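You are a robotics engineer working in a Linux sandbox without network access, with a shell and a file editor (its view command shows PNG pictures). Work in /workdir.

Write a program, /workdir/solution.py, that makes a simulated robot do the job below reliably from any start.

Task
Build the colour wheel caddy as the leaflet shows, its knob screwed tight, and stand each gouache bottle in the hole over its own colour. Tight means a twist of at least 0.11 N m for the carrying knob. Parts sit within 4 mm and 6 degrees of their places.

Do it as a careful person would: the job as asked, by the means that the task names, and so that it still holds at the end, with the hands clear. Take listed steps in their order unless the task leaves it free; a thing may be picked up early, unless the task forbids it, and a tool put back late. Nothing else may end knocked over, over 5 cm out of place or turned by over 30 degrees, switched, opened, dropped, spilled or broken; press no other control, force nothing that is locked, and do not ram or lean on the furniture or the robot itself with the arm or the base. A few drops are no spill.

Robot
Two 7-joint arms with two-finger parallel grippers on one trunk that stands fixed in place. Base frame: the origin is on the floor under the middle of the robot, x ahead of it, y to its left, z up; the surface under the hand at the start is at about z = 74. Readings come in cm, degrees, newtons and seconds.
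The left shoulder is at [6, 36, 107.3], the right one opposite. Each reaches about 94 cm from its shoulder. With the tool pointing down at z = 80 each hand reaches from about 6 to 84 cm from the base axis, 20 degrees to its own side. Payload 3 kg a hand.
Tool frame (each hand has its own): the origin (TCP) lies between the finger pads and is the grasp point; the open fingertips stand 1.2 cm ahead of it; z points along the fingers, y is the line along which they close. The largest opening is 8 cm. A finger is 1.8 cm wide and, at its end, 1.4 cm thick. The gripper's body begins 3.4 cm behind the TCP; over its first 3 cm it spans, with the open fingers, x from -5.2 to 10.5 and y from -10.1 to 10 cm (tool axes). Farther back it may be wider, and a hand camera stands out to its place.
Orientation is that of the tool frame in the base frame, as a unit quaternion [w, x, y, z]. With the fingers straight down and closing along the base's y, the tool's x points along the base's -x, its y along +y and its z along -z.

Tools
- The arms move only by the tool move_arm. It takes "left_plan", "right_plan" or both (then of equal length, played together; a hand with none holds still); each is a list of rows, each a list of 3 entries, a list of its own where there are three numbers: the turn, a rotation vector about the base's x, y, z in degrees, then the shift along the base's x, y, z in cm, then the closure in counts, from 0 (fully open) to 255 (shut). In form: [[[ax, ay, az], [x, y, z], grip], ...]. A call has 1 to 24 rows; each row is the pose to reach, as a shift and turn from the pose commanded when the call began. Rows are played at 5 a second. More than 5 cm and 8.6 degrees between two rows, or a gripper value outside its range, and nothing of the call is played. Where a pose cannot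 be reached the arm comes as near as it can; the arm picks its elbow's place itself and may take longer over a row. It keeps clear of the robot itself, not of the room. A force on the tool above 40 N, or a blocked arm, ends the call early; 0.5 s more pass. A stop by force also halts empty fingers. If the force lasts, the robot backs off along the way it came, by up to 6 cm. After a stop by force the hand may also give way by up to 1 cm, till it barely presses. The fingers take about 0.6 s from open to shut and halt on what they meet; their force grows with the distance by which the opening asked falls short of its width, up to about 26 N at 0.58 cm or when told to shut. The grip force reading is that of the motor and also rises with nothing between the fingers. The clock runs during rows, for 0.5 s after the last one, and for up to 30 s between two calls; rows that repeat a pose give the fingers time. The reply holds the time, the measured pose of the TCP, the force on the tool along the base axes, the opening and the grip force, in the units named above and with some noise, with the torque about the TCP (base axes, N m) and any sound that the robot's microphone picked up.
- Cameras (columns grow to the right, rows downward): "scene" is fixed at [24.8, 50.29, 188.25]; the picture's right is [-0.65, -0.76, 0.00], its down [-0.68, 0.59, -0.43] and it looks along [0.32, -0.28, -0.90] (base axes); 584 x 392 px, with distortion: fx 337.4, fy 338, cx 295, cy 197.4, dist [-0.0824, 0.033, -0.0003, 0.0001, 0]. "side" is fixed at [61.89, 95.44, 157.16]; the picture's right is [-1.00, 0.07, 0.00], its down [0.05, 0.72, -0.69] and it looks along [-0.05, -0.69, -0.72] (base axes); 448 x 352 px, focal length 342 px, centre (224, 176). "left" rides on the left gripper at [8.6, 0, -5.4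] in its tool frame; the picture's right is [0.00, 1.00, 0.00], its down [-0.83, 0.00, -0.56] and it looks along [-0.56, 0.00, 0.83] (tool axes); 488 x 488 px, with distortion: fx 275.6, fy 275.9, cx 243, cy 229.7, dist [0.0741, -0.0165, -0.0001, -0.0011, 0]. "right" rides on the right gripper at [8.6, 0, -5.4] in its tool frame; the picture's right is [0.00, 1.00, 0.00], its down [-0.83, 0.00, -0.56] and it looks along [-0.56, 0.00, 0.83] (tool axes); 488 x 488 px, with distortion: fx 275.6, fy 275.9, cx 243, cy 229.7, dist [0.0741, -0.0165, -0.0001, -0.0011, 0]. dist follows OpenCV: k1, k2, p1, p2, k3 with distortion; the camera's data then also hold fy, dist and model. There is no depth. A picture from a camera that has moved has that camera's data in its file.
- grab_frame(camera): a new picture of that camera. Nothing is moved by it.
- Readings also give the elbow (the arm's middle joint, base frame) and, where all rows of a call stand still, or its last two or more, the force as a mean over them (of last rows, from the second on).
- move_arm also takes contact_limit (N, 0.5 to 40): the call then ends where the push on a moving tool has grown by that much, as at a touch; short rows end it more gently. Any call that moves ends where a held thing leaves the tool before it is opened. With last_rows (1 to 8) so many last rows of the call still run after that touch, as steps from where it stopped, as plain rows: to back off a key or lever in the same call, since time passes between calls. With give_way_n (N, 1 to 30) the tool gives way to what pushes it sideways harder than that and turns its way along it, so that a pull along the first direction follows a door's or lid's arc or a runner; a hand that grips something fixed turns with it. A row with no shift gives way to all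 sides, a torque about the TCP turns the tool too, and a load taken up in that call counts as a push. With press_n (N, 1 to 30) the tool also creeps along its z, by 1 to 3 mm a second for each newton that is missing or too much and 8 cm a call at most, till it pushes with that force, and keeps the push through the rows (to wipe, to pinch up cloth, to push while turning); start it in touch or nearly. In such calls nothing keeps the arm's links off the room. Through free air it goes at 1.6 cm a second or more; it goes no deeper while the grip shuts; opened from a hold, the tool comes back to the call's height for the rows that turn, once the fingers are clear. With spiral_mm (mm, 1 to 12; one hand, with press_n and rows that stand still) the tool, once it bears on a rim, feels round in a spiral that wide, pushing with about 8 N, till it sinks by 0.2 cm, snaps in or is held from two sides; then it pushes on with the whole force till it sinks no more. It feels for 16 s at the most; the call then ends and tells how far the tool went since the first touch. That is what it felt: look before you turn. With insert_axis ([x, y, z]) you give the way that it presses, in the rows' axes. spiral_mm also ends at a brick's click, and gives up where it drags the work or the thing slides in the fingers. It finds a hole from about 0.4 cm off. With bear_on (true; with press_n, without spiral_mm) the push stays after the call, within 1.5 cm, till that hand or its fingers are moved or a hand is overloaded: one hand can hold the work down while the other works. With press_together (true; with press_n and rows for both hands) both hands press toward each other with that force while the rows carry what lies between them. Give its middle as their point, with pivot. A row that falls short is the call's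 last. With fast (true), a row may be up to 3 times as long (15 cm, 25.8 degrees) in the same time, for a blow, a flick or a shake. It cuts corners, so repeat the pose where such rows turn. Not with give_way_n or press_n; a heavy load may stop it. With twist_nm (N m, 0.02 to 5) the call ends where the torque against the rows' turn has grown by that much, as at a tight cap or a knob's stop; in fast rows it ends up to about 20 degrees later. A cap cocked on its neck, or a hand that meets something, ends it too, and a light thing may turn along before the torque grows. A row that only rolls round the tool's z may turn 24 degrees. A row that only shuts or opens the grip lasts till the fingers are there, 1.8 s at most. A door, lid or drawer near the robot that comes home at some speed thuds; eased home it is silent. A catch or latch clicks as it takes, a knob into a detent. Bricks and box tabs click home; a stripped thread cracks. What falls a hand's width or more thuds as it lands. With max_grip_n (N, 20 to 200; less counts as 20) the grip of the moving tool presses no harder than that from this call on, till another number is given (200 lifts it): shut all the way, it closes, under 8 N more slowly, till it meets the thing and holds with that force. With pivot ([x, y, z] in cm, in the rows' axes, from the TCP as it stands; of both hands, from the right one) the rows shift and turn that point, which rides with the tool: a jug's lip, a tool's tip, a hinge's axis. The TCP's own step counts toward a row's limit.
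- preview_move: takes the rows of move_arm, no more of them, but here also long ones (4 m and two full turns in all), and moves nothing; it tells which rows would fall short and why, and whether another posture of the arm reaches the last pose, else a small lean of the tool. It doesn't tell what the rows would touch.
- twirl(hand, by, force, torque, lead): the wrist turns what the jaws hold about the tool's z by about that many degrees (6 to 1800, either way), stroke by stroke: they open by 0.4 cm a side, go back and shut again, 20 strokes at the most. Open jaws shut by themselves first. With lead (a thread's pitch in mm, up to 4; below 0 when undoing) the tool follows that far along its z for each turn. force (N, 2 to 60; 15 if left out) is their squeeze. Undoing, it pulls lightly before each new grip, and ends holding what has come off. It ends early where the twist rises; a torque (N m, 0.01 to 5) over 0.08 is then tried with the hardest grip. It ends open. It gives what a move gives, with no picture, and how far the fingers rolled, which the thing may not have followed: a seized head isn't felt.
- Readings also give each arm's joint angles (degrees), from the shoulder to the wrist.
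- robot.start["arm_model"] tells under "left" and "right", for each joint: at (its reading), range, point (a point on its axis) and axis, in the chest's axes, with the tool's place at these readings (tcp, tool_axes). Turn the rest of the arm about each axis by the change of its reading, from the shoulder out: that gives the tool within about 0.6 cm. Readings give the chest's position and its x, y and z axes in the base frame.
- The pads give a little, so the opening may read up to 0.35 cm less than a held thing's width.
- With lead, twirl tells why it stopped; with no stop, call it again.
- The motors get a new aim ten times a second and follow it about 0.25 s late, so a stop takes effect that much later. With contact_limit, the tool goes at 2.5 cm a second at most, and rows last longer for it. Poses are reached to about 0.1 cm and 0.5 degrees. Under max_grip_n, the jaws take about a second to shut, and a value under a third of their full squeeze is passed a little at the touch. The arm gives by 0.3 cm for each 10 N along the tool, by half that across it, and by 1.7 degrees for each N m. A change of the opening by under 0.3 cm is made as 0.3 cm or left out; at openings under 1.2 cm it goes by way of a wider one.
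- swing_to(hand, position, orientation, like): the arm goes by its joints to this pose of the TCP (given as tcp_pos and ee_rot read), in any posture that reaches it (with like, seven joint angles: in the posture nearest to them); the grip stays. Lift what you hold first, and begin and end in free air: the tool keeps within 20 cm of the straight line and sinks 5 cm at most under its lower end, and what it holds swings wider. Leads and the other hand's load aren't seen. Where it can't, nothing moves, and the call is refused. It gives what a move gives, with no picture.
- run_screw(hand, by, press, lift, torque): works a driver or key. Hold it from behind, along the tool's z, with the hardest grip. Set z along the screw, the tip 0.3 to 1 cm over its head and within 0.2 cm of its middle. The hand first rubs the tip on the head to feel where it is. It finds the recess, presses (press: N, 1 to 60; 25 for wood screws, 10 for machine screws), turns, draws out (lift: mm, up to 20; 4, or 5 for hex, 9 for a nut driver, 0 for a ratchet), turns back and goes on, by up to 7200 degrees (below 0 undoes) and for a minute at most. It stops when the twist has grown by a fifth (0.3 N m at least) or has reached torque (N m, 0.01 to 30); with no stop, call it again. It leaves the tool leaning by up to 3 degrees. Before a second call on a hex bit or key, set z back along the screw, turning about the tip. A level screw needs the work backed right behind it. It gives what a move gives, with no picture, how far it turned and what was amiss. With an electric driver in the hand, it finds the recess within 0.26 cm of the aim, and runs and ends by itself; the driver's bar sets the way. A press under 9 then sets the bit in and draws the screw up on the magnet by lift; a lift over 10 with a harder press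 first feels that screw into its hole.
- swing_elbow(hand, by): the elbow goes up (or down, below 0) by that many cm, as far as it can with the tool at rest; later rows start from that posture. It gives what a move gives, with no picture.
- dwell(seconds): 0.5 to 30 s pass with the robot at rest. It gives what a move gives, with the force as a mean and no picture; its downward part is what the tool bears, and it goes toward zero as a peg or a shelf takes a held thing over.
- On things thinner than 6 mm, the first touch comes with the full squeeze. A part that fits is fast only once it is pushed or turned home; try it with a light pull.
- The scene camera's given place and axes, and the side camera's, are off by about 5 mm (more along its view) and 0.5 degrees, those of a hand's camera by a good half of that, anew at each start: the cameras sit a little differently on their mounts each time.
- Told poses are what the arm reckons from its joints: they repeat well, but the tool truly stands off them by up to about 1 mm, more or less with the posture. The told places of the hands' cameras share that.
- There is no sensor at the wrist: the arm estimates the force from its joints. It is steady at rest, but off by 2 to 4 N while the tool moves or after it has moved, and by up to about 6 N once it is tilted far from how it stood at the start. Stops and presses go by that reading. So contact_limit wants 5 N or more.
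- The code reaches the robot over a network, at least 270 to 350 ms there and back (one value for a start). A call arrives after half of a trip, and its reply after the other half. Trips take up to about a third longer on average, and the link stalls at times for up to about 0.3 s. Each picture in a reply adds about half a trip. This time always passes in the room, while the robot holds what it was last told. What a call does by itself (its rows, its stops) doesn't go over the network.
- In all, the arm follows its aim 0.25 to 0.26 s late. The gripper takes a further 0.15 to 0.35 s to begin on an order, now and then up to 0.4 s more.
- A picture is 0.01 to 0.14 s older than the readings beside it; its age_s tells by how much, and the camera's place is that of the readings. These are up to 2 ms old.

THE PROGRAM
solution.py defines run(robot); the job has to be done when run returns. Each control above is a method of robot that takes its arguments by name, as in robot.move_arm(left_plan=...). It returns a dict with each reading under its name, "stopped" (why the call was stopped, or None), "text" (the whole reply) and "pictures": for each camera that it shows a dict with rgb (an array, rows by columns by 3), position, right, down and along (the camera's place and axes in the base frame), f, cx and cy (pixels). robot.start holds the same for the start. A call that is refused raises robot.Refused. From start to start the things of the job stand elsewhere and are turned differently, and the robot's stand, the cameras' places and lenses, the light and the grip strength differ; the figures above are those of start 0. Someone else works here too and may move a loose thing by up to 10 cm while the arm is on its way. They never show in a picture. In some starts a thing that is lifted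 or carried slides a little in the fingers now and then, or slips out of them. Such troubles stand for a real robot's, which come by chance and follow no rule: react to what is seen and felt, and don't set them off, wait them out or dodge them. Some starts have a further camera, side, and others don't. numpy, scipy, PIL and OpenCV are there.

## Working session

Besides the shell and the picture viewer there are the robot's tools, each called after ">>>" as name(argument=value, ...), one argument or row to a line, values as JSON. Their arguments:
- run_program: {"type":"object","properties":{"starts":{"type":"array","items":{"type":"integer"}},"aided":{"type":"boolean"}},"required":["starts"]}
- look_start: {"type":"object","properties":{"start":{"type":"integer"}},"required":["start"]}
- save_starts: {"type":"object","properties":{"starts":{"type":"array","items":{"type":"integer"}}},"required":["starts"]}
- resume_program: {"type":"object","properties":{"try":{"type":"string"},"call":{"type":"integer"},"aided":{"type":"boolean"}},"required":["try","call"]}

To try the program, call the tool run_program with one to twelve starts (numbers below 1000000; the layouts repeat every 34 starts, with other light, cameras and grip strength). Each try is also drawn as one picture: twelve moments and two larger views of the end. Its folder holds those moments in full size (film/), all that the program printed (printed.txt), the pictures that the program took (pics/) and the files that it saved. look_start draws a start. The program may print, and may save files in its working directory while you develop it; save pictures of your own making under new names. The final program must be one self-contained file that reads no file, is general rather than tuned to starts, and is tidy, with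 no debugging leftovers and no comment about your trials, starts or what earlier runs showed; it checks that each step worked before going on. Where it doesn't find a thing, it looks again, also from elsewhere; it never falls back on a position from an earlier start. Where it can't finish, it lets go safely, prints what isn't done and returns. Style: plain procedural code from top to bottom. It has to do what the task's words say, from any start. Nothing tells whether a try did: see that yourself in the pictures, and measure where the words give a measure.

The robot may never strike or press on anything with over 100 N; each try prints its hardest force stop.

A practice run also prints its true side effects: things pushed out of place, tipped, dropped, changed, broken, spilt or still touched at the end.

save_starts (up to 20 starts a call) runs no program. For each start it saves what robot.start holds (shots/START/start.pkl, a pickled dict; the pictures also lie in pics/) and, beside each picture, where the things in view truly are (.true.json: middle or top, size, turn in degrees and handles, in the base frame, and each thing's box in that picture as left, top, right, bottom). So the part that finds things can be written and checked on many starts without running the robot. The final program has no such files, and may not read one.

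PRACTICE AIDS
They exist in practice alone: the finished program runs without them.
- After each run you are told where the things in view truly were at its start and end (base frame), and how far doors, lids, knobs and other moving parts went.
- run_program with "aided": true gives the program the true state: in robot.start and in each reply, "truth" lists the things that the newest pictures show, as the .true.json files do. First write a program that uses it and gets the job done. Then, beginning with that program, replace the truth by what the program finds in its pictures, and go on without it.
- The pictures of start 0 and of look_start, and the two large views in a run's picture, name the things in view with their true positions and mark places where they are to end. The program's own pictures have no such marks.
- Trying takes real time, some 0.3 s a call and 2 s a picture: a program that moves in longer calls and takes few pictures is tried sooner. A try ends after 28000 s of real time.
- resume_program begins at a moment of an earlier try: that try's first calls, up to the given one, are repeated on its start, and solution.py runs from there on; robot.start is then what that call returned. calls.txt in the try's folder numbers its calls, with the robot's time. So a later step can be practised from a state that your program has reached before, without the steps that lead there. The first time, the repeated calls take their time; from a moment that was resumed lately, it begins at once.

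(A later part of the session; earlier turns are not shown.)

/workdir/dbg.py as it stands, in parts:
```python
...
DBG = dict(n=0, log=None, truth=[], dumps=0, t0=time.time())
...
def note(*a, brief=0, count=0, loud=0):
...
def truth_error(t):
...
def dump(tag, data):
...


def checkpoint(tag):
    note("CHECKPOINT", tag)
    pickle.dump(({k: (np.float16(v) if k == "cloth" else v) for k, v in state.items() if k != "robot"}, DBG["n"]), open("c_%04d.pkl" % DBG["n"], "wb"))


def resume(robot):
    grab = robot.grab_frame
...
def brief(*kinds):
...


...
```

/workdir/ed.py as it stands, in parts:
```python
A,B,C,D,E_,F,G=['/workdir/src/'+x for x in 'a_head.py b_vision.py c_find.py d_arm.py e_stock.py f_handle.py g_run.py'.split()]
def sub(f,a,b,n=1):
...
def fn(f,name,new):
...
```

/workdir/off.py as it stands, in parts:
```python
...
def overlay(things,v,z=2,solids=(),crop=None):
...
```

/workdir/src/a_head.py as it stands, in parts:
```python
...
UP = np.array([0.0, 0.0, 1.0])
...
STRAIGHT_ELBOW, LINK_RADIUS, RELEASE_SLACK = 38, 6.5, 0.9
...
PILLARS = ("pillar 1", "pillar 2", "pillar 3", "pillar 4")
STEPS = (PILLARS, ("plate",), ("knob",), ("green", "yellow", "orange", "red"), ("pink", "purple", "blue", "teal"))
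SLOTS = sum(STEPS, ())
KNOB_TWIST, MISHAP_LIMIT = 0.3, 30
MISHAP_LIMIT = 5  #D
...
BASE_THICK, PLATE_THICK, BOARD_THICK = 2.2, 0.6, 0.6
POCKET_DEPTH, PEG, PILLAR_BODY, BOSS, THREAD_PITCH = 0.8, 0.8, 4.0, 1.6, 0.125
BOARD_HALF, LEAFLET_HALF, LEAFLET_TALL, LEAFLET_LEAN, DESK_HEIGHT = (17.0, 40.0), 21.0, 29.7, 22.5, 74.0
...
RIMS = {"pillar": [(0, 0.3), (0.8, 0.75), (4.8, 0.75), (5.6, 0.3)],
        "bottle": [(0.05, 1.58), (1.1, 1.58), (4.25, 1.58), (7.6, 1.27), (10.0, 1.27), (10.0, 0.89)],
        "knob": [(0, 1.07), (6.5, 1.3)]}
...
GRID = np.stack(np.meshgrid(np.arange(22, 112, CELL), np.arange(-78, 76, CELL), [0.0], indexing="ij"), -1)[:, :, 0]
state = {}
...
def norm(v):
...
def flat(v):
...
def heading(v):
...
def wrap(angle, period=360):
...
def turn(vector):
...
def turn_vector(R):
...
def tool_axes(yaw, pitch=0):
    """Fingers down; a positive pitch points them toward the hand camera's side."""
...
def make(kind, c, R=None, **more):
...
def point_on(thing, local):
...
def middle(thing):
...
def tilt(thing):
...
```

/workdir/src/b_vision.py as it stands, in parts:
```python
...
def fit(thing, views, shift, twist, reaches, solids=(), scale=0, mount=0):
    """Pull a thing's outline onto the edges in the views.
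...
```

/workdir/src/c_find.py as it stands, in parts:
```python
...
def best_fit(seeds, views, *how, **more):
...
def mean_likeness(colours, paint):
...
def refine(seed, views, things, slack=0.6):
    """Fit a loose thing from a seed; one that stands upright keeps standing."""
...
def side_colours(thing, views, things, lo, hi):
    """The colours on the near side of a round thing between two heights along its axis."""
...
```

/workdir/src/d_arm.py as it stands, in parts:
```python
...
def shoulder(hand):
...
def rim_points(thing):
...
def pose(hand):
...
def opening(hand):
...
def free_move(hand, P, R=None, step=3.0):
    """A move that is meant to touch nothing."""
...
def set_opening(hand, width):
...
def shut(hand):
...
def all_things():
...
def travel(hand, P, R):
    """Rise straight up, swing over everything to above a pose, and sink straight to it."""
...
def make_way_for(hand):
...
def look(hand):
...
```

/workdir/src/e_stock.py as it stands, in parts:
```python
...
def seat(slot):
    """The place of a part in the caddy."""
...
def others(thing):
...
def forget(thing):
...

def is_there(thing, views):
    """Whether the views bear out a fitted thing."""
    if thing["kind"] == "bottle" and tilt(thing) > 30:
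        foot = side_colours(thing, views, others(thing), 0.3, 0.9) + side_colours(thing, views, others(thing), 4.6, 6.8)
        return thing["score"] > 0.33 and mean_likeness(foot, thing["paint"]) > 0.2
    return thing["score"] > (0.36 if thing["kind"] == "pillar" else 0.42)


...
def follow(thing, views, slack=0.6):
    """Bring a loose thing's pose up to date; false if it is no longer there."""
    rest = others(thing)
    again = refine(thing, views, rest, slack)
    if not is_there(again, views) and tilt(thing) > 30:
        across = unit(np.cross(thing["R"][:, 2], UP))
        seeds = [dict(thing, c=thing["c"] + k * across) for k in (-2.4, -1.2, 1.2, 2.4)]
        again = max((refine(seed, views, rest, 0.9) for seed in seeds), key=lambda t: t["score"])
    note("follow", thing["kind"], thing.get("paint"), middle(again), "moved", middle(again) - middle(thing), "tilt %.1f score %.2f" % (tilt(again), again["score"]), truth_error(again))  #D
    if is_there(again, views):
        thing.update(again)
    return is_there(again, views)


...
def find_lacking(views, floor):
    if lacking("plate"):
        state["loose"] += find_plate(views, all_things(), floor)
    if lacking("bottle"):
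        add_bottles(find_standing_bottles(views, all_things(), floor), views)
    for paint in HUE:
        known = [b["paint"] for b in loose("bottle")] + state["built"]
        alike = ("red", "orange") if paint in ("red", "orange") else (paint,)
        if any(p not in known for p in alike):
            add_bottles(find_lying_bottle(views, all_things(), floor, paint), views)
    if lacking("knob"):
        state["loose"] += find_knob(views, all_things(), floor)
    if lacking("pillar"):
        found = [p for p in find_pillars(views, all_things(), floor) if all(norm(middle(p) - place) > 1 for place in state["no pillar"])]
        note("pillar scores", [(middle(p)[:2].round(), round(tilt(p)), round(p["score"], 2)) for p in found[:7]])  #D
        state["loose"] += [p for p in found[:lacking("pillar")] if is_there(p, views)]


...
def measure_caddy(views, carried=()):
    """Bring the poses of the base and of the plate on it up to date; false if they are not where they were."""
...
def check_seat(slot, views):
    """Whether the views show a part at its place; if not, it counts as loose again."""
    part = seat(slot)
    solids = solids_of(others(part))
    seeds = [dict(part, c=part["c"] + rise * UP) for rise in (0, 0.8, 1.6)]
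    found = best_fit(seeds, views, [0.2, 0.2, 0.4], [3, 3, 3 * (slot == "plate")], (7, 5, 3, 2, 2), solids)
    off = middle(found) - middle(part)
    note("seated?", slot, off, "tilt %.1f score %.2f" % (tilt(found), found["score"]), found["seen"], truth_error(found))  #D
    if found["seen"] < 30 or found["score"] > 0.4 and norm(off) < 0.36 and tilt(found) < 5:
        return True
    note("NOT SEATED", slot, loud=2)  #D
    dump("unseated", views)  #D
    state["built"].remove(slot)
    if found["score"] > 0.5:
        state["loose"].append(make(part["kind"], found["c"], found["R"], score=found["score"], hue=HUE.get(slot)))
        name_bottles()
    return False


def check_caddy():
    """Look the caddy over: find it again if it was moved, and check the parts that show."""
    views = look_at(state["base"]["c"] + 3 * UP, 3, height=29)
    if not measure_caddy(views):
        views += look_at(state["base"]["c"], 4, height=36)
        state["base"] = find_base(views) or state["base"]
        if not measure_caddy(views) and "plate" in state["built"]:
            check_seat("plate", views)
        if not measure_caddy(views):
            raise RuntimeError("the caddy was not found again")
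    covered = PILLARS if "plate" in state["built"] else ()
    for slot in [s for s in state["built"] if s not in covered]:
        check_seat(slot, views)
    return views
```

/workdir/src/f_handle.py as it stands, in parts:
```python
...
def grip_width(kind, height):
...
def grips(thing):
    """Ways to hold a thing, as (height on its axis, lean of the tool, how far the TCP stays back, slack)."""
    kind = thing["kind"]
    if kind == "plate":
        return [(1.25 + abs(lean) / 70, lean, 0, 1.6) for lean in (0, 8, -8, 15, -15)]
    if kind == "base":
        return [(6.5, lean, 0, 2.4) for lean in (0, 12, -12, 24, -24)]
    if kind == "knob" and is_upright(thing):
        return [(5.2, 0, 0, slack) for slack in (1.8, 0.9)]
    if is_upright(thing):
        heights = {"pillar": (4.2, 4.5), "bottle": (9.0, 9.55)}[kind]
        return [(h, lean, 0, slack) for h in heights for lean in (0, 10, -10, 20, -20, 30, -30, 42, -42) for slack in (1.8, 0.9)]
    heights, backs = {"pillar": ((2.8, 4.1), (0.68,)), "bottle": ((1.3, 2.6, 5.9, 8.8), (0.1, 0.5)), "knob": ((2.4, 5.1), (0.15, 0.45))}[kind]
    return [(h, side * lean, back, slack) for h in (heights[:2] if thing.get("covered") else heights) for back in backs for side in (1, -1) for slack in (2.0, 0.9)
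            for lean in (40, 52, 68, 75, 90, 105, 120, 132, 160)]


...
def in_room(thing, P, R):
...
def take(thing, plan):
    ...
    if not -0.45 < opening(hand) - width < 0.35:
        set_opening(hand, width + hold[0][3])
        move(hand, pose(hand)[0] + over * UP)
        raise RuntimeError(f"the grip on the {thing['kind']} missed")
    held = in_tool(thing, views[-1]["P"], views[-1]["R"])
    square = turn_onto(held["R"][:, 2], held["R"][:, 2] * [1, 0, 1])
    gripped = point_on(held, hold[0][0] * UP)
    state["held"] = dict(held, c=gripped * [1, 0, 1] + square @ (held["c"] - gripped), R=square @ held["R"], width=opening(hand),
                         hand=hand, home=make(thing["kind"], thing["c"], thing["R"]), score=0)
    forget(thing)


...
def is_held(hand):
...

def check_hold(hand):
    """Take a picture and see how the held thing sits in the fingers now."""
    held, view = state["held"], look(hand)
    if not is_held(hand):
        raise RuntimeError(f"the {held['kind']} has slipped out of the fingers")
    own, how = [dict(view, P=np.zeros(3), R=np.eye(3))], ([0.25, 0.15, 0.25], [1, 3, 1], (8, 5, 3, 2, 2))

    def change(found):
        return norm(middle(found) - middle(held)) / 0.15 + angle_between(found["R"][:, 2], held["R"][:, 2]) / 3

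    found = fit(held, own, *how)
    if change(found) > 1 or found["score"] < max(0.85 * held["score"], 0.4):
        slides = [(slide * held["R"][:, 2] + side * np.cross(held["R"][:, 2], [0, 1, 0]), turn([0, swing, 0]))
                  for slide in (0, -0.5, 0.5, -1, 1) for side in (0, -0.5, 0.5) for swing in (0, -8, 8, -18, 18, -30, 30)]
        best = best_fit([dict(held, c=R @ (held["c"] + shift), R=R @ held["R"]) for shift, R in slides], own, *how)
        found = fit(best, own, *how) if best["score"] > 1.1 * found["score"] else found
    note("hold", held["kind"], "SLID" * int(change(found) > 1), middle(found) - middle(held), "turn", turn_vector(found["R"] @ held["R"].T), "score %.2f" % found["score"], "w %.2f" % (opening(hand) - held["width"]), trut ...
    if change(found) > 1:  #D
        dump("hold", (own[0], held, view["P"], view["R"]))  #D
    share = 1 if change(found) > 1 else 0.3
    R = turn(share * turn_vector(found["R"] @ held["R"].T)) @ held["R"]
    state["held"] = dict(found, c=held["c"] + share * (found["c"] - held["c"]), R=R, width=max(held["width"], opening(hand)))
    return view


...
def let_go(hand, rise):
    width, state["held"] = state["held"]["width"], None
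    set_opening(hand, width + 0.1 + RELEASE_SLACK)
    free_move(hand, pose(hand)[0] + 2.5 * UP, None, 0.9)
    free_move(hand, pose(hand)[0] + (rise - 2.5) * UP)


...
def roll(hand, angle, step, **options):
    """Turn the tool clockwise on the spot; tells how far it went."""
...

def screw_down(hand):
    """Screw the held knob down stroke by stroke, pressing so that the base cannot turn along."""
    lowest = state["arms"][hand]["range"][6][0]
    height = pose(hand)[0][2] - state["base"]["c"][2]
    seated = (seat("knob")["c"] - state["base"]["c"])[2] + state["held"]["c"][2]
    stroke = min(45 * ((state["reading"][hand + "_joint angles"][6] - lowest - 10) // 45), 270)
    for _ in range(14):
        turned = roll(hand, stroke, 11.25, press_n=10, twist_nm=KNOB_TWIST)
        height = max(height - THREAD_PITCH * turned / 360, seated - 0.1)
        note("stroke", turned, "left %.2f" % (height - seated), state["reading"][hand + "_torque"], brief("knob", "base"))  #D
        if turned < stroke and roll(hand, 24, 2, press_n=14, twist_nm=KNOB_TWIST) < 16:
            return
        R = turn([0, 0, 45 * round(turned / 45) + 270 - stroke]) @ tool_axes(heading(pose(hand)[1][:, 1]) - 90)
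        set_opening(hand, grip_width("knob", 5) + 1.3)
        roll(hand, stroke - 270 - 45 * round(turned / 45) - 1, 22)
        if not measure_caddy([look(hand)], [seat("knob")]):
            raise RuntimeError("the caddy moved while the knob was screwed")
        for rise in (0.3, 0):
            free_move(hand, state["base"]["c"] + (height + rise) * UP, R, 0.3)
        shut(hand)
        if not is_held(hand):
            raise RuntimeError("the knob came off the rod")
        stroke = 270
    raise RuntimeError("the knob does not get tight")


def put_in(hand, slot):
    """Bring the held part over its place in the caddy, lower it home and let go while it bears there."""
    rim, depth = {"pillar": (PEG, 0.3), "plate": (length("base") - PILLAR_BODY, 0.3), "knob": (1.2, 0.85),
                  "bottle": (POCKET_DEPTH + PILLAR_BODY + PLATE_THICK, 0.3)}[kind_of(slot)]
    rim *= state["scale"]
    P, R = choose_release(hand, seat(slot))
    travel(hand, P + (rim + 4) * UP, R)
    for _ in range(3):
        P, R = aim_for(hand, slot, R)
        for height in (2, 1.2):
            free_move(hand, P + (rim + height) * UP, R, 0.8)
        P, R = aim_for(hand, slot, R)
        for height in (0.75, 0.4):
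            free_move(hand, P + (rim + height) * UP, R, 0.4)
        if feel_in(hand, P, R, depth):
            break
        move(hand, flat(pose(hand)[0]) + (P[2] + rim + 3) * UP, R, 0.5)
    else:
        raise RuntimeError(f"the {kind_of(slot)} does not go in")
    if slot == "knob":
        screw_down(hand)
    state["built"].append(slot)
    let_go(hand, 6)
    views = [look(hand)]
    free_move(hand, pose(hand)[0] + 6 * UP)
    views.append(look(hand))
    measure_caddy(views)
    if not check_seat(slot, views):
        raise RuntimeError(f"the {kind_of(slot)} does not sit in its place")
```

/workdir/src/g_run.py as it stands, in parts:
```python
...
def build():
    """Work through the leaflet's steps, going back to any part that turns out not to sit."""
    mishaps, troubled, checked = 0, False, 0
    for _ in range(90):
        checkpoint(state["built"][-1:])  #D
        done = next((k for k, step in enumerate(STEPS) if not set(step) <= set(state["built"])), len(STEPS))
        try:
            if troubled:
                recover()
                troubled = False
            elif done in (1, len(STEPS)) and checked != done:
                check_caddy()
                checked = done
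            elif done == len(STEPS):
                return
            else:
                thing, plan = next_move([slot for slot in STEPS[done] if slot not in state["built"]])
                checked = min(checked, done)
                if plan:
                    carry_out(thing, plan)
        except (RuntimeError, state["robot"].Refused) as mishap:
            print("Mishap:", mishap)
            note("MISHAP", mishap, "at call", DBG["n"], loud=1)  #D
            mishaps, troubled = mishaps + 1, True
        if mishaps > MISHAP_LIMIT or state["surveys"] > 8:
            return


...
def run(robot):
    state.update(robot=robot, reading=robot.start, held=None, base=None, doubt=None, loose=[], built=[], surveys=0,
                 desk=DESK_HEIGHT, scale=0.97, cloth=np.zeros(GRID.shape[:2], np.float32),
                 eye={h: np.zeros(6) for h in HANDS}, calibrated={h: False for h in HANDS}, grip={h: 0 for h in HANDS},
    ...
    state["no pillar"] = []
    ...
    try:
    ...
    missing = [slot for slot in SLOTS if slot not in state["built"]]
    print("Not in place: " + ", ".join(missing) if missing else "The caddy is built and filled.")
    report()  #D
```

```bash
cd /workdir; python3 lg.py 020_start7 240 440 | grep -v -E "move_arm \{'contact|follow|CHECK| base | plate |hold|press_n" | cut -c1-210; grep -c . runs/020_start7/log.txt; python3 lg.py 020_start7 440 1200 | grep -E "PLAN|MISHAP" | cut -c1-170 | head -20
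```

```text
 247 PLAN knob None [51.75 -11.17 75.91] tilt 72 left ((5.1, 68, 0.15, 2.0), (180)) cost 6.8 None [44. 0. 73.85] 0.0
 254 at grip [-0.03 0. 0. ] 0.50 TRUE[carrying e[-0.02 0.12 0.05] tilt 72.9/73] tcp err [0. 0.03 -0.05]
 267 touch down [0.01 -0.02 0.09]
 271 PLAN knob None [44.09 -0.06 76.7 ] tilt 0 left ((5.2, 0, 0, 1.8), (270)) cost 0.0 knob [64.33 10. 82.77] 0.0
 280 at grip [0.02 -0.03 -0.06] 0.53 TRUE[carrying e[-0.05 -0.04 -0.05] tilt 0.0/0] tcp err [-0.05 -0.03 0.02]
 294 feel [0. 0. 0.] at [0.02 -0.02 0.48] tool [0.03 0.01] [0.5, 0.5, 0.5]
 295 stroke 135.0 left 0.44 [0.05, 0.28, -0.01] kno[64.3, 9.9, 88.5]/1/-35.0 bas[64.3, 10.0, 79.2]/0/-85.0
 302 stroke 270 left 0.34 [-0.1, 0.37, -0.04] kno[64.3, 10.0, 86.5]/0/-170.0 bas[64.3, 10.0, 79.2]/0/-85.0
 309 stroke 270 left 0.25 [-0.12, 0.35, -0.06] kno[64.3, 10.0, 86.4]/0/-81.0 bas[64.3, 10.0, 79.2]/0/-85.0
 316 stroke 270 left 0.16 [-0.23, 0.29, 0.04] kno[64.3, 10.0, 86.4]/0/10.0 bas[64.3, 10.0, 79.2]/0/-85.0
 323 stroke 270 left 0.06 [-0.16, 0.16, 0.0] kno[64.3, 10.0, 86.3]/0/100.0 bas[64.3, 10.0, 79.2]/0/-85.0
 330 stroke 270 left -0.03 [-0.19, 0.14, -0.07] kno[64.4, 9.9, 86.2]/0/-170.0 bas[64.4, 9.9, 79.2]/0/-85.0
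 337 stroke 270 left -0.10 [0.05, 0.17, 0.01] kno[64.4, 9.9, 86.1]/0/-80.0 bas[64.4, 9.9, 79.2]/0/-85.0
 344 stroke 185.7612950537187 left -0.10 [-0.02, 0.26, 0.02] kno[64.3, 9.9, 86.0]/0/10.0 bas[64.3, 9.9, 79.2]/0/-85.0
 351 seated? knob [0.02 0.1 0.27] tilt 0.9 score 0.60 100 TRUE[carrying e[-0. 0.08 0.32] tilt 0.9/0]
 351 PLAN bottle yellow [68.77 -17.38 79.4 ] tilt 0 left ((9.0, -20, 0, 1.8), (345)) cost 1.6 yellow [63.63 16.6 75.86] 0.0
 354 MISHAP a bottle nearby may have moved at call 354
 369 seated? knob [0.02 -0.01 0.07] tilt 0.7 score 0.58 117 TRUE[carrying e[-0.05 -0.1 0.08] tilt 0.7/0]
 369 PLAN bottle yellow [68.79 -17.35 79.44] tilt 0 right ((9.0, 10, 0, 1.8), (75)) cost 1.4 yellow [63.6 16.53 75.82] 0.0
 375 at grip [0. -0. 0.] 0.71 TRUE[yellow e[0. -0.13 0.05] tilt 0.0/0] tcp err [-0.01 -0. 0.03]
 392 feel [0. 0. 0.] at [-0.01 0.07 -0.28] tool [0.06 -0.05] [0.7, -2.0, 1.3]
 398 seated? yellow [-0.01 -0.01 -0.16] tilt 0.3 score 0.78 140 TRUE[yellow e[0.01 0.01 -0.07] tilt 0.3/0]
 398 PLAN bottle orange [81.85 7.57 79.37] tilt 0 left ((9.0, -20, 0, 1.8), (330)) cost 2.2 orange [68.52 15.11 75.87] 0.0
 405 at grip [0.02 -0. -0.01] 0.66 TRUE[orange e[-0.03 0.09 0.03] tilt 0.0/0] tcp err [0.04 -0.02 -0.03]
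 422 feel [0. 0. 0.] at [-0.04 -0. -0.11] tool [0.04 0. ] [0.5, 0.4, 1.6]
 428 seated? orange [-0.05 -0.05 -0.11] tilt 0.1 score 0.73 146 TRUE[orange e[0.03 0.05 -0.05] tilt 0.1/0]
 428 PLAN bottle red [66.4 -24.83 79.33] tilt 0 left ((9.0, 20, 0, 1.8), (135)) cost 2.1 red [71.04 10.74 75.84] 0.0
 431 MISHAP a bottle nearby may have moved at call 431
1956
 447 PLAN bottle red [66.39 -24.81 79.38] tilt 0 left ((9.0, 20, 0, 1.8), (135)) cost 2.5 red [71.01 10.65 75.82] 0.0
 450 MISHAP a bottle nearby may have moved at call 450
```

```bash
cd /workdir && python3 lg.py 020_start7 345 354 | cut -c1-210; python3 lg.py 020_start7 429 431 | cut -c1-210;python3 lg.py 020_start7 449 450 | cut -c1-210; python3 lg.py 020_start7 462 490 | cut -c1-210 | head -30;  python3 lg.py 020_start7 375 391 | grep hold | cut -c1-210
```

```text
 345 move_arm {'press_n': 14, 'twist_nm': 0.3} l [64.37, 9.94, 87.78] F [-0.5, 1.6, 2.3] w 3.51 STOP stopped in row 3 (left hand): the torque grew by the amount asked; the commanded pose is now the measured one
 351 plate [0.07 -0.06 0.03] 1.44 score 0.89 410
 351 base [0.03 -0.02 0.03] 1.17 score 0.87 122 TRUE[colour e[-0.02 -0.02 0.01] tilt 0.0/0]
 351 seated? knob [0.02 0.1 0.27] tilt 0.9 score 0.60 100 TRUE[carrying e[-0. 0.08 0.32] tilt 0.9/0]
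 351 CHECKPOINT ['knob']
 351 PLAN bottle yellow [68.77 -17.38 79.4 ] tilt 0 left ((9.0, -20, 0, 1.8), (345)) cost 1.6 yellow [63.63 16.6 75.86] 0.0
 354 follow bottle yellow [68.78 -17.27 79.48] moved [0.01 0.1 0.07] tilt 0.0 score 0.72 TRUE[yellow e[-0.02 0.03 0.08] tilt 0.0/0]
 354 follow bottle red [66.49 -24.81 79.34] moved [0.13 0.04 -0.09] tilt 0.0 score 0.72 TRUE[red e[0.09 -0.01 -0.06] tilt 0.0/0]
 354 follow bottle pink [74.44 -12.61 79.38] moved [0.09 0.1 -0.03] tilt 0.0 score 0.76 TRUE[pink e[0.04 0.09 -0.02] tilt 0.0/0]
 354 follow bottle purple [75.35 -34.14 76.85] moved [0.05 0.15 0.02] tilt 71.7 score 0.69 TRUE[purple e[0.05 0.06 -0.05] tilt 71.7/71]
 354 MISHAP a bottle nearby may have moved at call 354
 354 CHECKPOINT ['knob']
 431 follow bottle red [66.42 -24.73 79.25] moved [0.03 0.1 -0.08] tilt 0.0 score 0.78 TRUE[red e[0.02 0.07 -0.15] tilt 0.0/0]
 431 follow bottle teal [63.18 -8.74 79.39] moved [0. 0.15 -0.1 ] tilt 0.0 score 0.78 TRUE[teal e[-0.02 0.06 -0.01] tilt 0.0/0]
 431 follow bottle pink [74.43 -12.59 79.38] moved [0.02 0.09 0.02] tilt 0.0 score 0.73 TRUE[pink e[0.03 0.11 -0.02] tilt 0.0/0]
 431 follow bottle purple [75.34 -34.26 76.96] moved [0.05 0.03 0.09] tilt 71.3 score 0.69 TRUE[purple e[0.04 -0.06 0.06] tilt 71.3/71]
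 431 MISHAP a bottle nearby may have moved at call 431
 431 CHECKPOINT ['orange']
 450 follow bottle red [66.4 -24.73 79.21] moved [0.01 0.08 -0.17] tilt 0.0 score 0.77 TRUE[red e[-0. 0.07 -0.19] tilt 0.0/0]
 450 follow bottle teal [63.18 -8.77 79.4 ] moved [-0.01 0.1 -0.04] tilt 0.0 score 0.79 TRUE[teal e[-0.02 0.03 0. ] tilt 0.0/0]
 450 follow bottle pink [74.43 -12.59 79.38] moved [0.03 0.04 0.04] tilt 0.0 score 0.76 TRUE[pink e[0.03 0.11 -0.02] tilt 0.0/0]
 450 follow bottle purple [75.33 -34.28 76.99] moved [0.04 -0.01 0.16] tilt 71.4 score 0.70 TRUE[purple e[0.03 -0.08 0.09] tilt 71.4/71]
 450 MISHAP a bottle nearby may have moved at call 450
 450 CHECKPOINT ['orange']
 465 plate [0.04 -0.06 0.01] 0.09 score 0.91 547
 465 base [0. -0. 0.01] 0.04 score 0.88 168 TRUE[colour e[-0.02 -0.07 -0.03] tilt 0.0/0]
 465 seated? plate [0.04 -0.06 -0. ] tilt 0.2 score 0.91 546 TRUE[guide e[0.02 -0.03 -0.07] tilt 0.2/0]
 465 seated? knob [0. -0.01 0.03] tilt 0.7 score 0.54 117 TRUE[carrying e[-0.02 -0.09 0.05] tilt 0.7/0]
 465 seated? yellow [0.03 -0.03 -0.09] tilt 0.2 score 0.79 211 TRUE[yellow e[-0.02 0.02 -0.04] tilt 0.2/0]
 465 seated? orange [0. -0.06 -0.09] tilt 0.1 score 0.79 220 TRUE[orange e[0.06 -0.04 -0.04] tilt 0.1/0]
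 465 follow bottle teal [63.19 -8.88 79.44] moved [0. -0.12 0.03] tilt 0.0 score 0.79 TRUE[teal e[-0.01 -0.08 0.04] tilt 0.0/0]
 465 follow bottle red [66.39 -24.82 79.41] moved [-0. -0.1 0.2] tilt 0.0 score 0.77 TRUE[red e[-0.01 -0.02 0.01] tilt 0.0/0]
 465 follow bottle pink [74.38 -12.67 79.39] moved [-0.04 -0.08 0.01] tilt 0.0 score 0.81 TRUE[pink e[-0.02 0.03 -0.01] tilt 0.0/0]
 465 follow bottle blue [80.52 1.93 79.44] moved [-0.01 -0.01 0.01] tilt 0.0 score 0.79 TRUE[blue e[0.02 -0.07 0.04] tilt 0.0/0]
 465 follow bottle green [92.88 -23.28 75.51] moved [-0.06 -0.03 0.07] tilt 90.2 score 0.74 TRUE[green e[-0.12 -0.08 0.01] tilt 90.2/90]
 465 follow bottle purple [74.22 -34.36 76.8 ] moved [-1.1 -0.08 -0.19] tilt 72.0 score 0.36 TRUE[purple e[-1.08 -0.16 -0.1 ] tilt 72.0/71]
 465 CHECKPOINT ['orange']
 472 follow bottle green [92.94 -23.22 75.4 ] moved [0.05 0.06 -0.1 ] tilt 90.2 score 0.71 TRUE[green e[-0.06 -0.02 -0.1 ] tilt 90.2/90]
 472 CHECKPOINT ['orange']
 480 follow bottle green [92.96 -23.19 75.33] moved [0.02 0.03 -0.08] tilt 89.4 score 0.61 TRUE[green e[-0.04 0.01 -0.17] tilt 89.4/90]
 480 CHECKPOINT ['orange']
 488 follow bottle green [93. -23.05 75.07] moved [0.04 0.18 -0.32] tilt 86.1 score 0.47 TRUE[green e[-0. 0.15 -0.43] tilt 86.1/90]
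 488 CHECKPOINT ['orange']
 379 hold bottle [-0.11 0.03 0.1 ] turn [0.04 -0.06 0.01] score 0.65 w 0.00 TRUE[yellow e[-0.04 -0.04 -0.07] tilt 0.2/0]
 383 hold bottle SLID [-0.15 0.01 0.13] turn [0.13 0.35 0.02] score 0.64 w 0.00 TRUE[yellow e[-0.06 0.08 -0.14] tilt 0.3/0]
 386 hold bottle [-0.05 -0. 0.05] turn [0.05 0.36 0.01] score 0.61 w 0.00 TRUE[yellow e[-0.05 0.1 -0.16] tilt 0.1/1]
```

```bash
cd /workdir && python3 - <<'E'
from ed import *
fn(E_,'is_there','''
def is_there(thing, views, rest):
    """Whether the views bear out a fitted thing."""
    if thing["kind"] == "bottle" and tilt(thing) > 30:
        paint = max(mean_likeness(side_colours(thing, views, rest, *band), thing["paint"]) for band in ((0.3, 0.9), (4.6, 6.8)))
        return thing["score"] > 0.33 and paint > 0.4
    return thing["score"] > (0.36 if thing["kind"] == "pillar" else 0.42)
''')
sub(E_,'is_there(again, views)','is_there(again, views, rest)',0)
sub(E_,'is_there(p, views)','is_there(p, views, all_things())')
sub(A,'= 0.8, 0.8, 4.0, 1.6, 0.125','= 0.87, 0.8, 4.0, 1.6')
sub(A,', BOSS, THREAD_PITCH',', BOSS')
sub(A,'''STEPS = (PILLARS, ("plate",), ("knob",), ("green", "yellow", "orange", "red"), ("pink", "purple", "blue", "teal"))
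SLOTS = sum(STEPS, ())''','''STEPS = (PILLARS, ("plate",), ("knob",), ("green", "yellow", "orange", "red"), ("pink", "purple", "blue", "teal"))
SLOTS = sum(STEPS, ())''')
sub(F,'''home=make(thing["kind"], thing["c"], thing["R"]), score=0)
    forget(thing)
''','''home=make(thing["kind"], thing["c"], thing["R"]))
    forget(thing)
    state["as seen"] = fit_in_hand([state["held"]], look(hand))
''')
fn(F,'check_hold','''
def fit_in_hand(seeds, view):
    how = [dict(view, P=np.zeros(3), R=np.eye(3))], [0.25, 0.15, 0.25], [1, 3, 1], (8, 5, 3, 2, 2)
    return fit(best_fit(seeds, *how), *how)


def check_hold(hand):
    """Take a picture, and follow the held thing if it has slid in the fingers since the last one."""
    held, before, view = state["held"], state["as seen"], look(hand)
    if not is_held(hand):
        raise RuntimeError(f"the {held['kind']} has slipped out of the fingers")

    def change(found):
        return norm(rim_points(found) - rim_points(before)).max()

    found = fit_in_hand([before], view)
    if change(found) > 0.3 or found["score"] < 0.75 * before["score"]:
        axis = before["R"][:, 2]
        slides = [(slide * axis + side * np.cross(axis, [0, 1, 0]), turn([0, swing, 0]))
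                  for slide in (0, -0.5, 0.5, -1, 1) for side in (0, -0.5, 0.5) for swing in (0, -8, 8, -18, 18, -30, 30)]
        best = fit_in_hand([dict(before, c=R @ (before["c"] + shift), R=R @ before["R"]) for shift, R in slides], view)
        found = best if best["score"] > 1.1 * found["score"] else found
    note("hold", held["kind"], "SLID" * int(change(found) > 0.18), "%.2f" % change(found), middle(found) - middle(before), "turn", turn_vector(found["R"] @ before["R"].T), "score %.2f/%.2f" % (found["score"], before["score"]), "w %.2f" % (opening(hand) - held["width"]), truth_error(in_room(held, view["P"], view["R"])), loud=2 * (change(found) > 0.18))  #D
    if change(found) > 0.18:
        dump("hold", (view, held, before, found))  #D
        swing = found["R"] @ before["R"].T
        state["held"], state["as seen"] = dict(held, c=found["c"] + swing @ (held["c"] - before["c"]), R=swing @ held["R"]), found
    return view
''')
fn(F,'screw_down','''
def wrist_room(hand, way):
    """How far the wrist can still turn clockwise (1) or back (-1), in whole facets of the knob."""
    limit = state["arms"][hand]["range"][6][way < 0]
    return min(45 * ((way * (state["reading"][hand + "_joint angles"][6] - limit) - 8) // 45), 270)


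def screw_stroke(hand):
    """Turn the gripped knob on, pressing so that the base cannot turn along; true once it is tight."""
    stroke = wrist_room(hand, 1)
    turned = roll(hand, stroke, 11.25, press_n=10, twist_nm=KNOB_TWIST)
    tight = turned < stroke and roll(hand, 24, 2, press_n=14, twist_nm=KNOB_TWIST) < 16
    note("stroke", turned, tight, brief("knob", "base"))  #D
    state["screwing"] = hand, heading(pose(hand)[1][:, 1]) - heading(state["base"]["R"][:, 1])
    return tight


def tighten():
    """Screw the knob down stroke by stroke, taking it by the same facets each time."""
    hand, facet = state["screwing"]
    width = grip_width("knob", KNOB_GRIP)

    def grip_pose():
        yaw = heading(state["base"]["R"][:, 0]) + state["screwing"][1]
        now = heading(pose(hand)[1][:, 1]) - 90
        return point_on(seat("knob"), (KNOB_GRIP + 0.2) * UP), tool_axes(now + wrap(yaw - now, 45))

    make_way_for(hand)
    if norm(flat(pose(hand)[0] - grip_pose()[0])) > 1:
        travel(hand, grip_pose()[0] + 6 * UP, tool_axes(heading(state["base"]["c"] - shoulder(hand))))
    for _ in range(12):
        set_opening(hand, width + 1.3)
        if wrist_room(hand, -1) > 0:
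            roll(hand, -wrist_room(hand, -1), 22.5)
        if not measure_caddy([look(hand)]):
            raise RuntimeError("the caddy moved while the knob was screwed")
        P, R = grip_pose()
        for rise in (0.3, 0):
            free_move(hand, P + rise * UP, R, 1)
        shut(hand)
        if opening(hand) < width - 0.8:
            state["built"].remove("knob")
            break
        state["tight"] = screw_stroke(hand)
        if state["tight"]:
            break
    let_go(hand, 6)
    if not state["tight"]:
        raise RuntimeError("the knob is not tight yet")
''')
sub(F,'''    if slot == "knob":
        screw_down(hand)
''','''    if slot == "knob":
        screw_stroke(hand)
''')
sub(F,'''    width, state["held"] = state["held"]["width"], None
    set_opening(hand, width + 0.1 + RELEASE_SLACK)''','''    state["held"] = None
    set_opening(hand, opening(hand) + 0.1 + RELEASE_SLACK)''')
sub(F,'[(5.2, 0, 0, slack)','[(KNOB_GRIP, 0, 0, slack)')
sub(F,'    hand, facet = state["screwing"]\n    width = grip_width("knob", KNOB_GRIP)\n','    hand, width = state["screwing"][0], grip_width("knob", KNOB_GRIP)\n')
sub(A,'KNOB_TWIST, MISHAP_LIMIT = 0.3, 30','KNOB_GRIP, KNOB_TWIST, MISHAP_LIMIT = 5.2, 0.3, 30')
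sub(E_,'''    if found["seen"] < 30 or found["score"] > 0.4 and norm(off) < 0.36 and tilt(found) < 5:''','''    placed_well = norm(flat(off)) < 0.36 and abs(off[2]) < (1.2 if slot == "knob" else 0.36) and tilt(found) < 5
    if found["seen"] < 30 or found["score"] > 0.4 and placed_well:''')
sub(E_,'''    covered = PILLARS if "plate" in state["built"] else ()
    for slot in [s for s in state["built"] if s not in covered]:''','''    fixed = PILLARS * ("plate" in state["built"]) + ("plate", "knob") * state["tight"]
    for slot in [s for s in state["built"] if s not in fixed]:''')
sub(G,'''            elif done in (1, len''','''            elif done > 2 and not state["tight"]:
                tighten()
            elif done in (1, len''')
sub(G,'built=[], surveys=0,','built=[], tight=False, surveys=0,')
sub(G,'''    print("Not in place: " + ", ".join(missing) if missing''','''    missing += ["the knob's tightening"] * (not state["tight"])
    print("Not done: " + ", ".join(missing) if missing''')
sub(G,'''        checkpoint(state["built"][-1:])  #D
''','''        if checkpoint(state["built"][-1:]):  #D
            return  #D
''')
sub('dbg.py','''open("c_%04d.pkl" % DBG["n"], "wb"))
''','''open("c_%04d.pkl" % DBG["n"], "wb"))
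    DBG.setdefault("tags", []).append(tag)
    return DBG["tags"][-10:] == [tag] * 10
''')
sub(F,'''    tight = turned < stroke and roll(hand, 24, 2, press_n=14, twist_nm=KNOB_TWIST) < 16''','''    tight = bool(turned < stroke and roll(hand, 24, 2, press_n=14, twist_nm=KNOB_TWIST) < 16)''')
open('off.py','a').write('''
def big(v):
    if isinstance(v,dict) and 'image' in v: return dict(v,image=np.float32(v['image']))
    return type(v)(big(x) for x in v) if isinstance(v,(list,tuple)) else v
def load(p):
    d,st,T=pickle.load(open('/workdir/runs/'+p,'rb')); state.clear(); state.update(st,cloth=np.zeros(GRID.shape[:2],np.float32)); DBG['truth']=T; return big(d)
def save(ims,c=4):
    while len(ims)%c: ims=ims+[0*ims[0]]
    cv2.imwrite('/workdir/v/m.png',np.vstack([np.hstack(ims[i:i+c]) for i in range(0,len(ims),c)]))
''')
E
ls runs/020_start7 | grep d_ | head -8; cat > t12.py <<'E'
from off import *
ims=[]
for name,rims in (('old',RIMS['knob']),('new',RIMS['knob']+[(4.1,1.72),(6.0,1.72)])):
    RIMS['knob']=rims
    vs,t=load('020_start7/d_inspect_0247.pkl'); f=refine(t,vs,[]); print(name,f['score'],truth_error(f))
    for v in vs: g=refine(f,[v],[]); print('   ',middle(g)-middle(f),'%.2f'%g['score'])
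    if name=='new': ims+=[overlay([f],v,3,crop=150) for v in vs[:2]]
    vs=load('020_start7/d_recover_0369.pkl'); t=seat('knob'); f=refine(t,vs,others(t)); print(name,f['score'],truth_error(f))
    for v in vs[-3:]: g=refine(f,[v],others(t)); print('   ',middle(g)-middle(f),'%.2f'%g['score'])
    if name=='new': ims+=[overlay([f],v,3,crop=150) for v in vs[-2:]]
save(ims)
E
python3 t12.py
```

```text
d_hold_0258.pkl
d_hold_0383.pkl
d_hold_0409.pkl
d_inspect_0247.pkl
d_inspect_0472.pkl
d_inspect_0480.pkl
d_inspect_0488.pkl
d_inspect_0496.pkl
old 0.6777188747920021 TRUE[carrying e[-0.05  0.03  0.01] tilt 71.5/73]
    [-0.04  0.04 -0.12] 0.66
    [ 0.03 -0.04 -0.13] 0.73
    [ 0.03  0.06 -0.13] 0.76
old 0.5693507449817964 TRUE[carrying e[-0.05 -0.12  0.08] tilt 0.0/0]
    [-0.08  0.03  0.07] 0.58
    [ 0.01 -0.06  0.1 ] 0.70
    [0.08 0.05 0.1 ] 0.58
new 0.5698977852538456 TRUE[carrying e[-0.03  0.03 -0.02] tilt 72.6/73]
    [-0.06  0.05 -0.13] 0.55
    [ 0.01 -0.05 -0.13] 0.64
    [-0.    0.06 -0.1 ] 0.63
new 0.5317255855094419 TRUE[carrying e[-0.05 -0.11  0.07] tilt 0.0/0]
    [-0.08  0.02  0.08] 0.55
    [ 0.01 -0.05  0.09] 0.62
    [0.07 0.03 0.08] 0.54
```

```bash
cd /workdir && ls && wc -l src/*.py && cat build.py
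```

```text
build.py
cal.pkl
cam.py
dbg.py
ed.py
exp
lay.py
lg.py
mont.py
off.py
pics
pm.py
runs
shots
solution.py
src
start0
sv.py
t1.py
t10.py
t11.py
t12.py
t2.py
t3.py
t4.py
t5.py
t6.py
t7.py
t8.py
t9.py
truth.py
v
  168 src/a_head.py
  183 src/b_vision.py
  379 src/c_find.py
  267 src/d_arm.py
  236 src/e_stock.py
  446 src/f_handle.py
  145 src/g_run.py
 1824 total
import glob,sys
# build.py [final] [checkpoint.pkl] [experiment.py]
src=''.join(open(f).read() for f in sorted(glob.glob('/workdir/src/*.py')))
if 'final' in sys.argv:
    src='\n'.join(l for l in src.split('\n') if not l.endswith('#D'))
else:
    d=open('/workdir/dbg.py').read()
    for a in sys.argv[1:]:
        if a.endswith('.pkl'): d=d.replace('RESUME = None','RESUME = %r'%('/workdir/runs/'+a))
        if a.endswith('.py'): d+='\n'+open(a).read()
    src+=d
compile(src,'solution.py','exec'); open('/workdir/solution.py','w').write(src); print(len(src.split('\n')),'lines')
```

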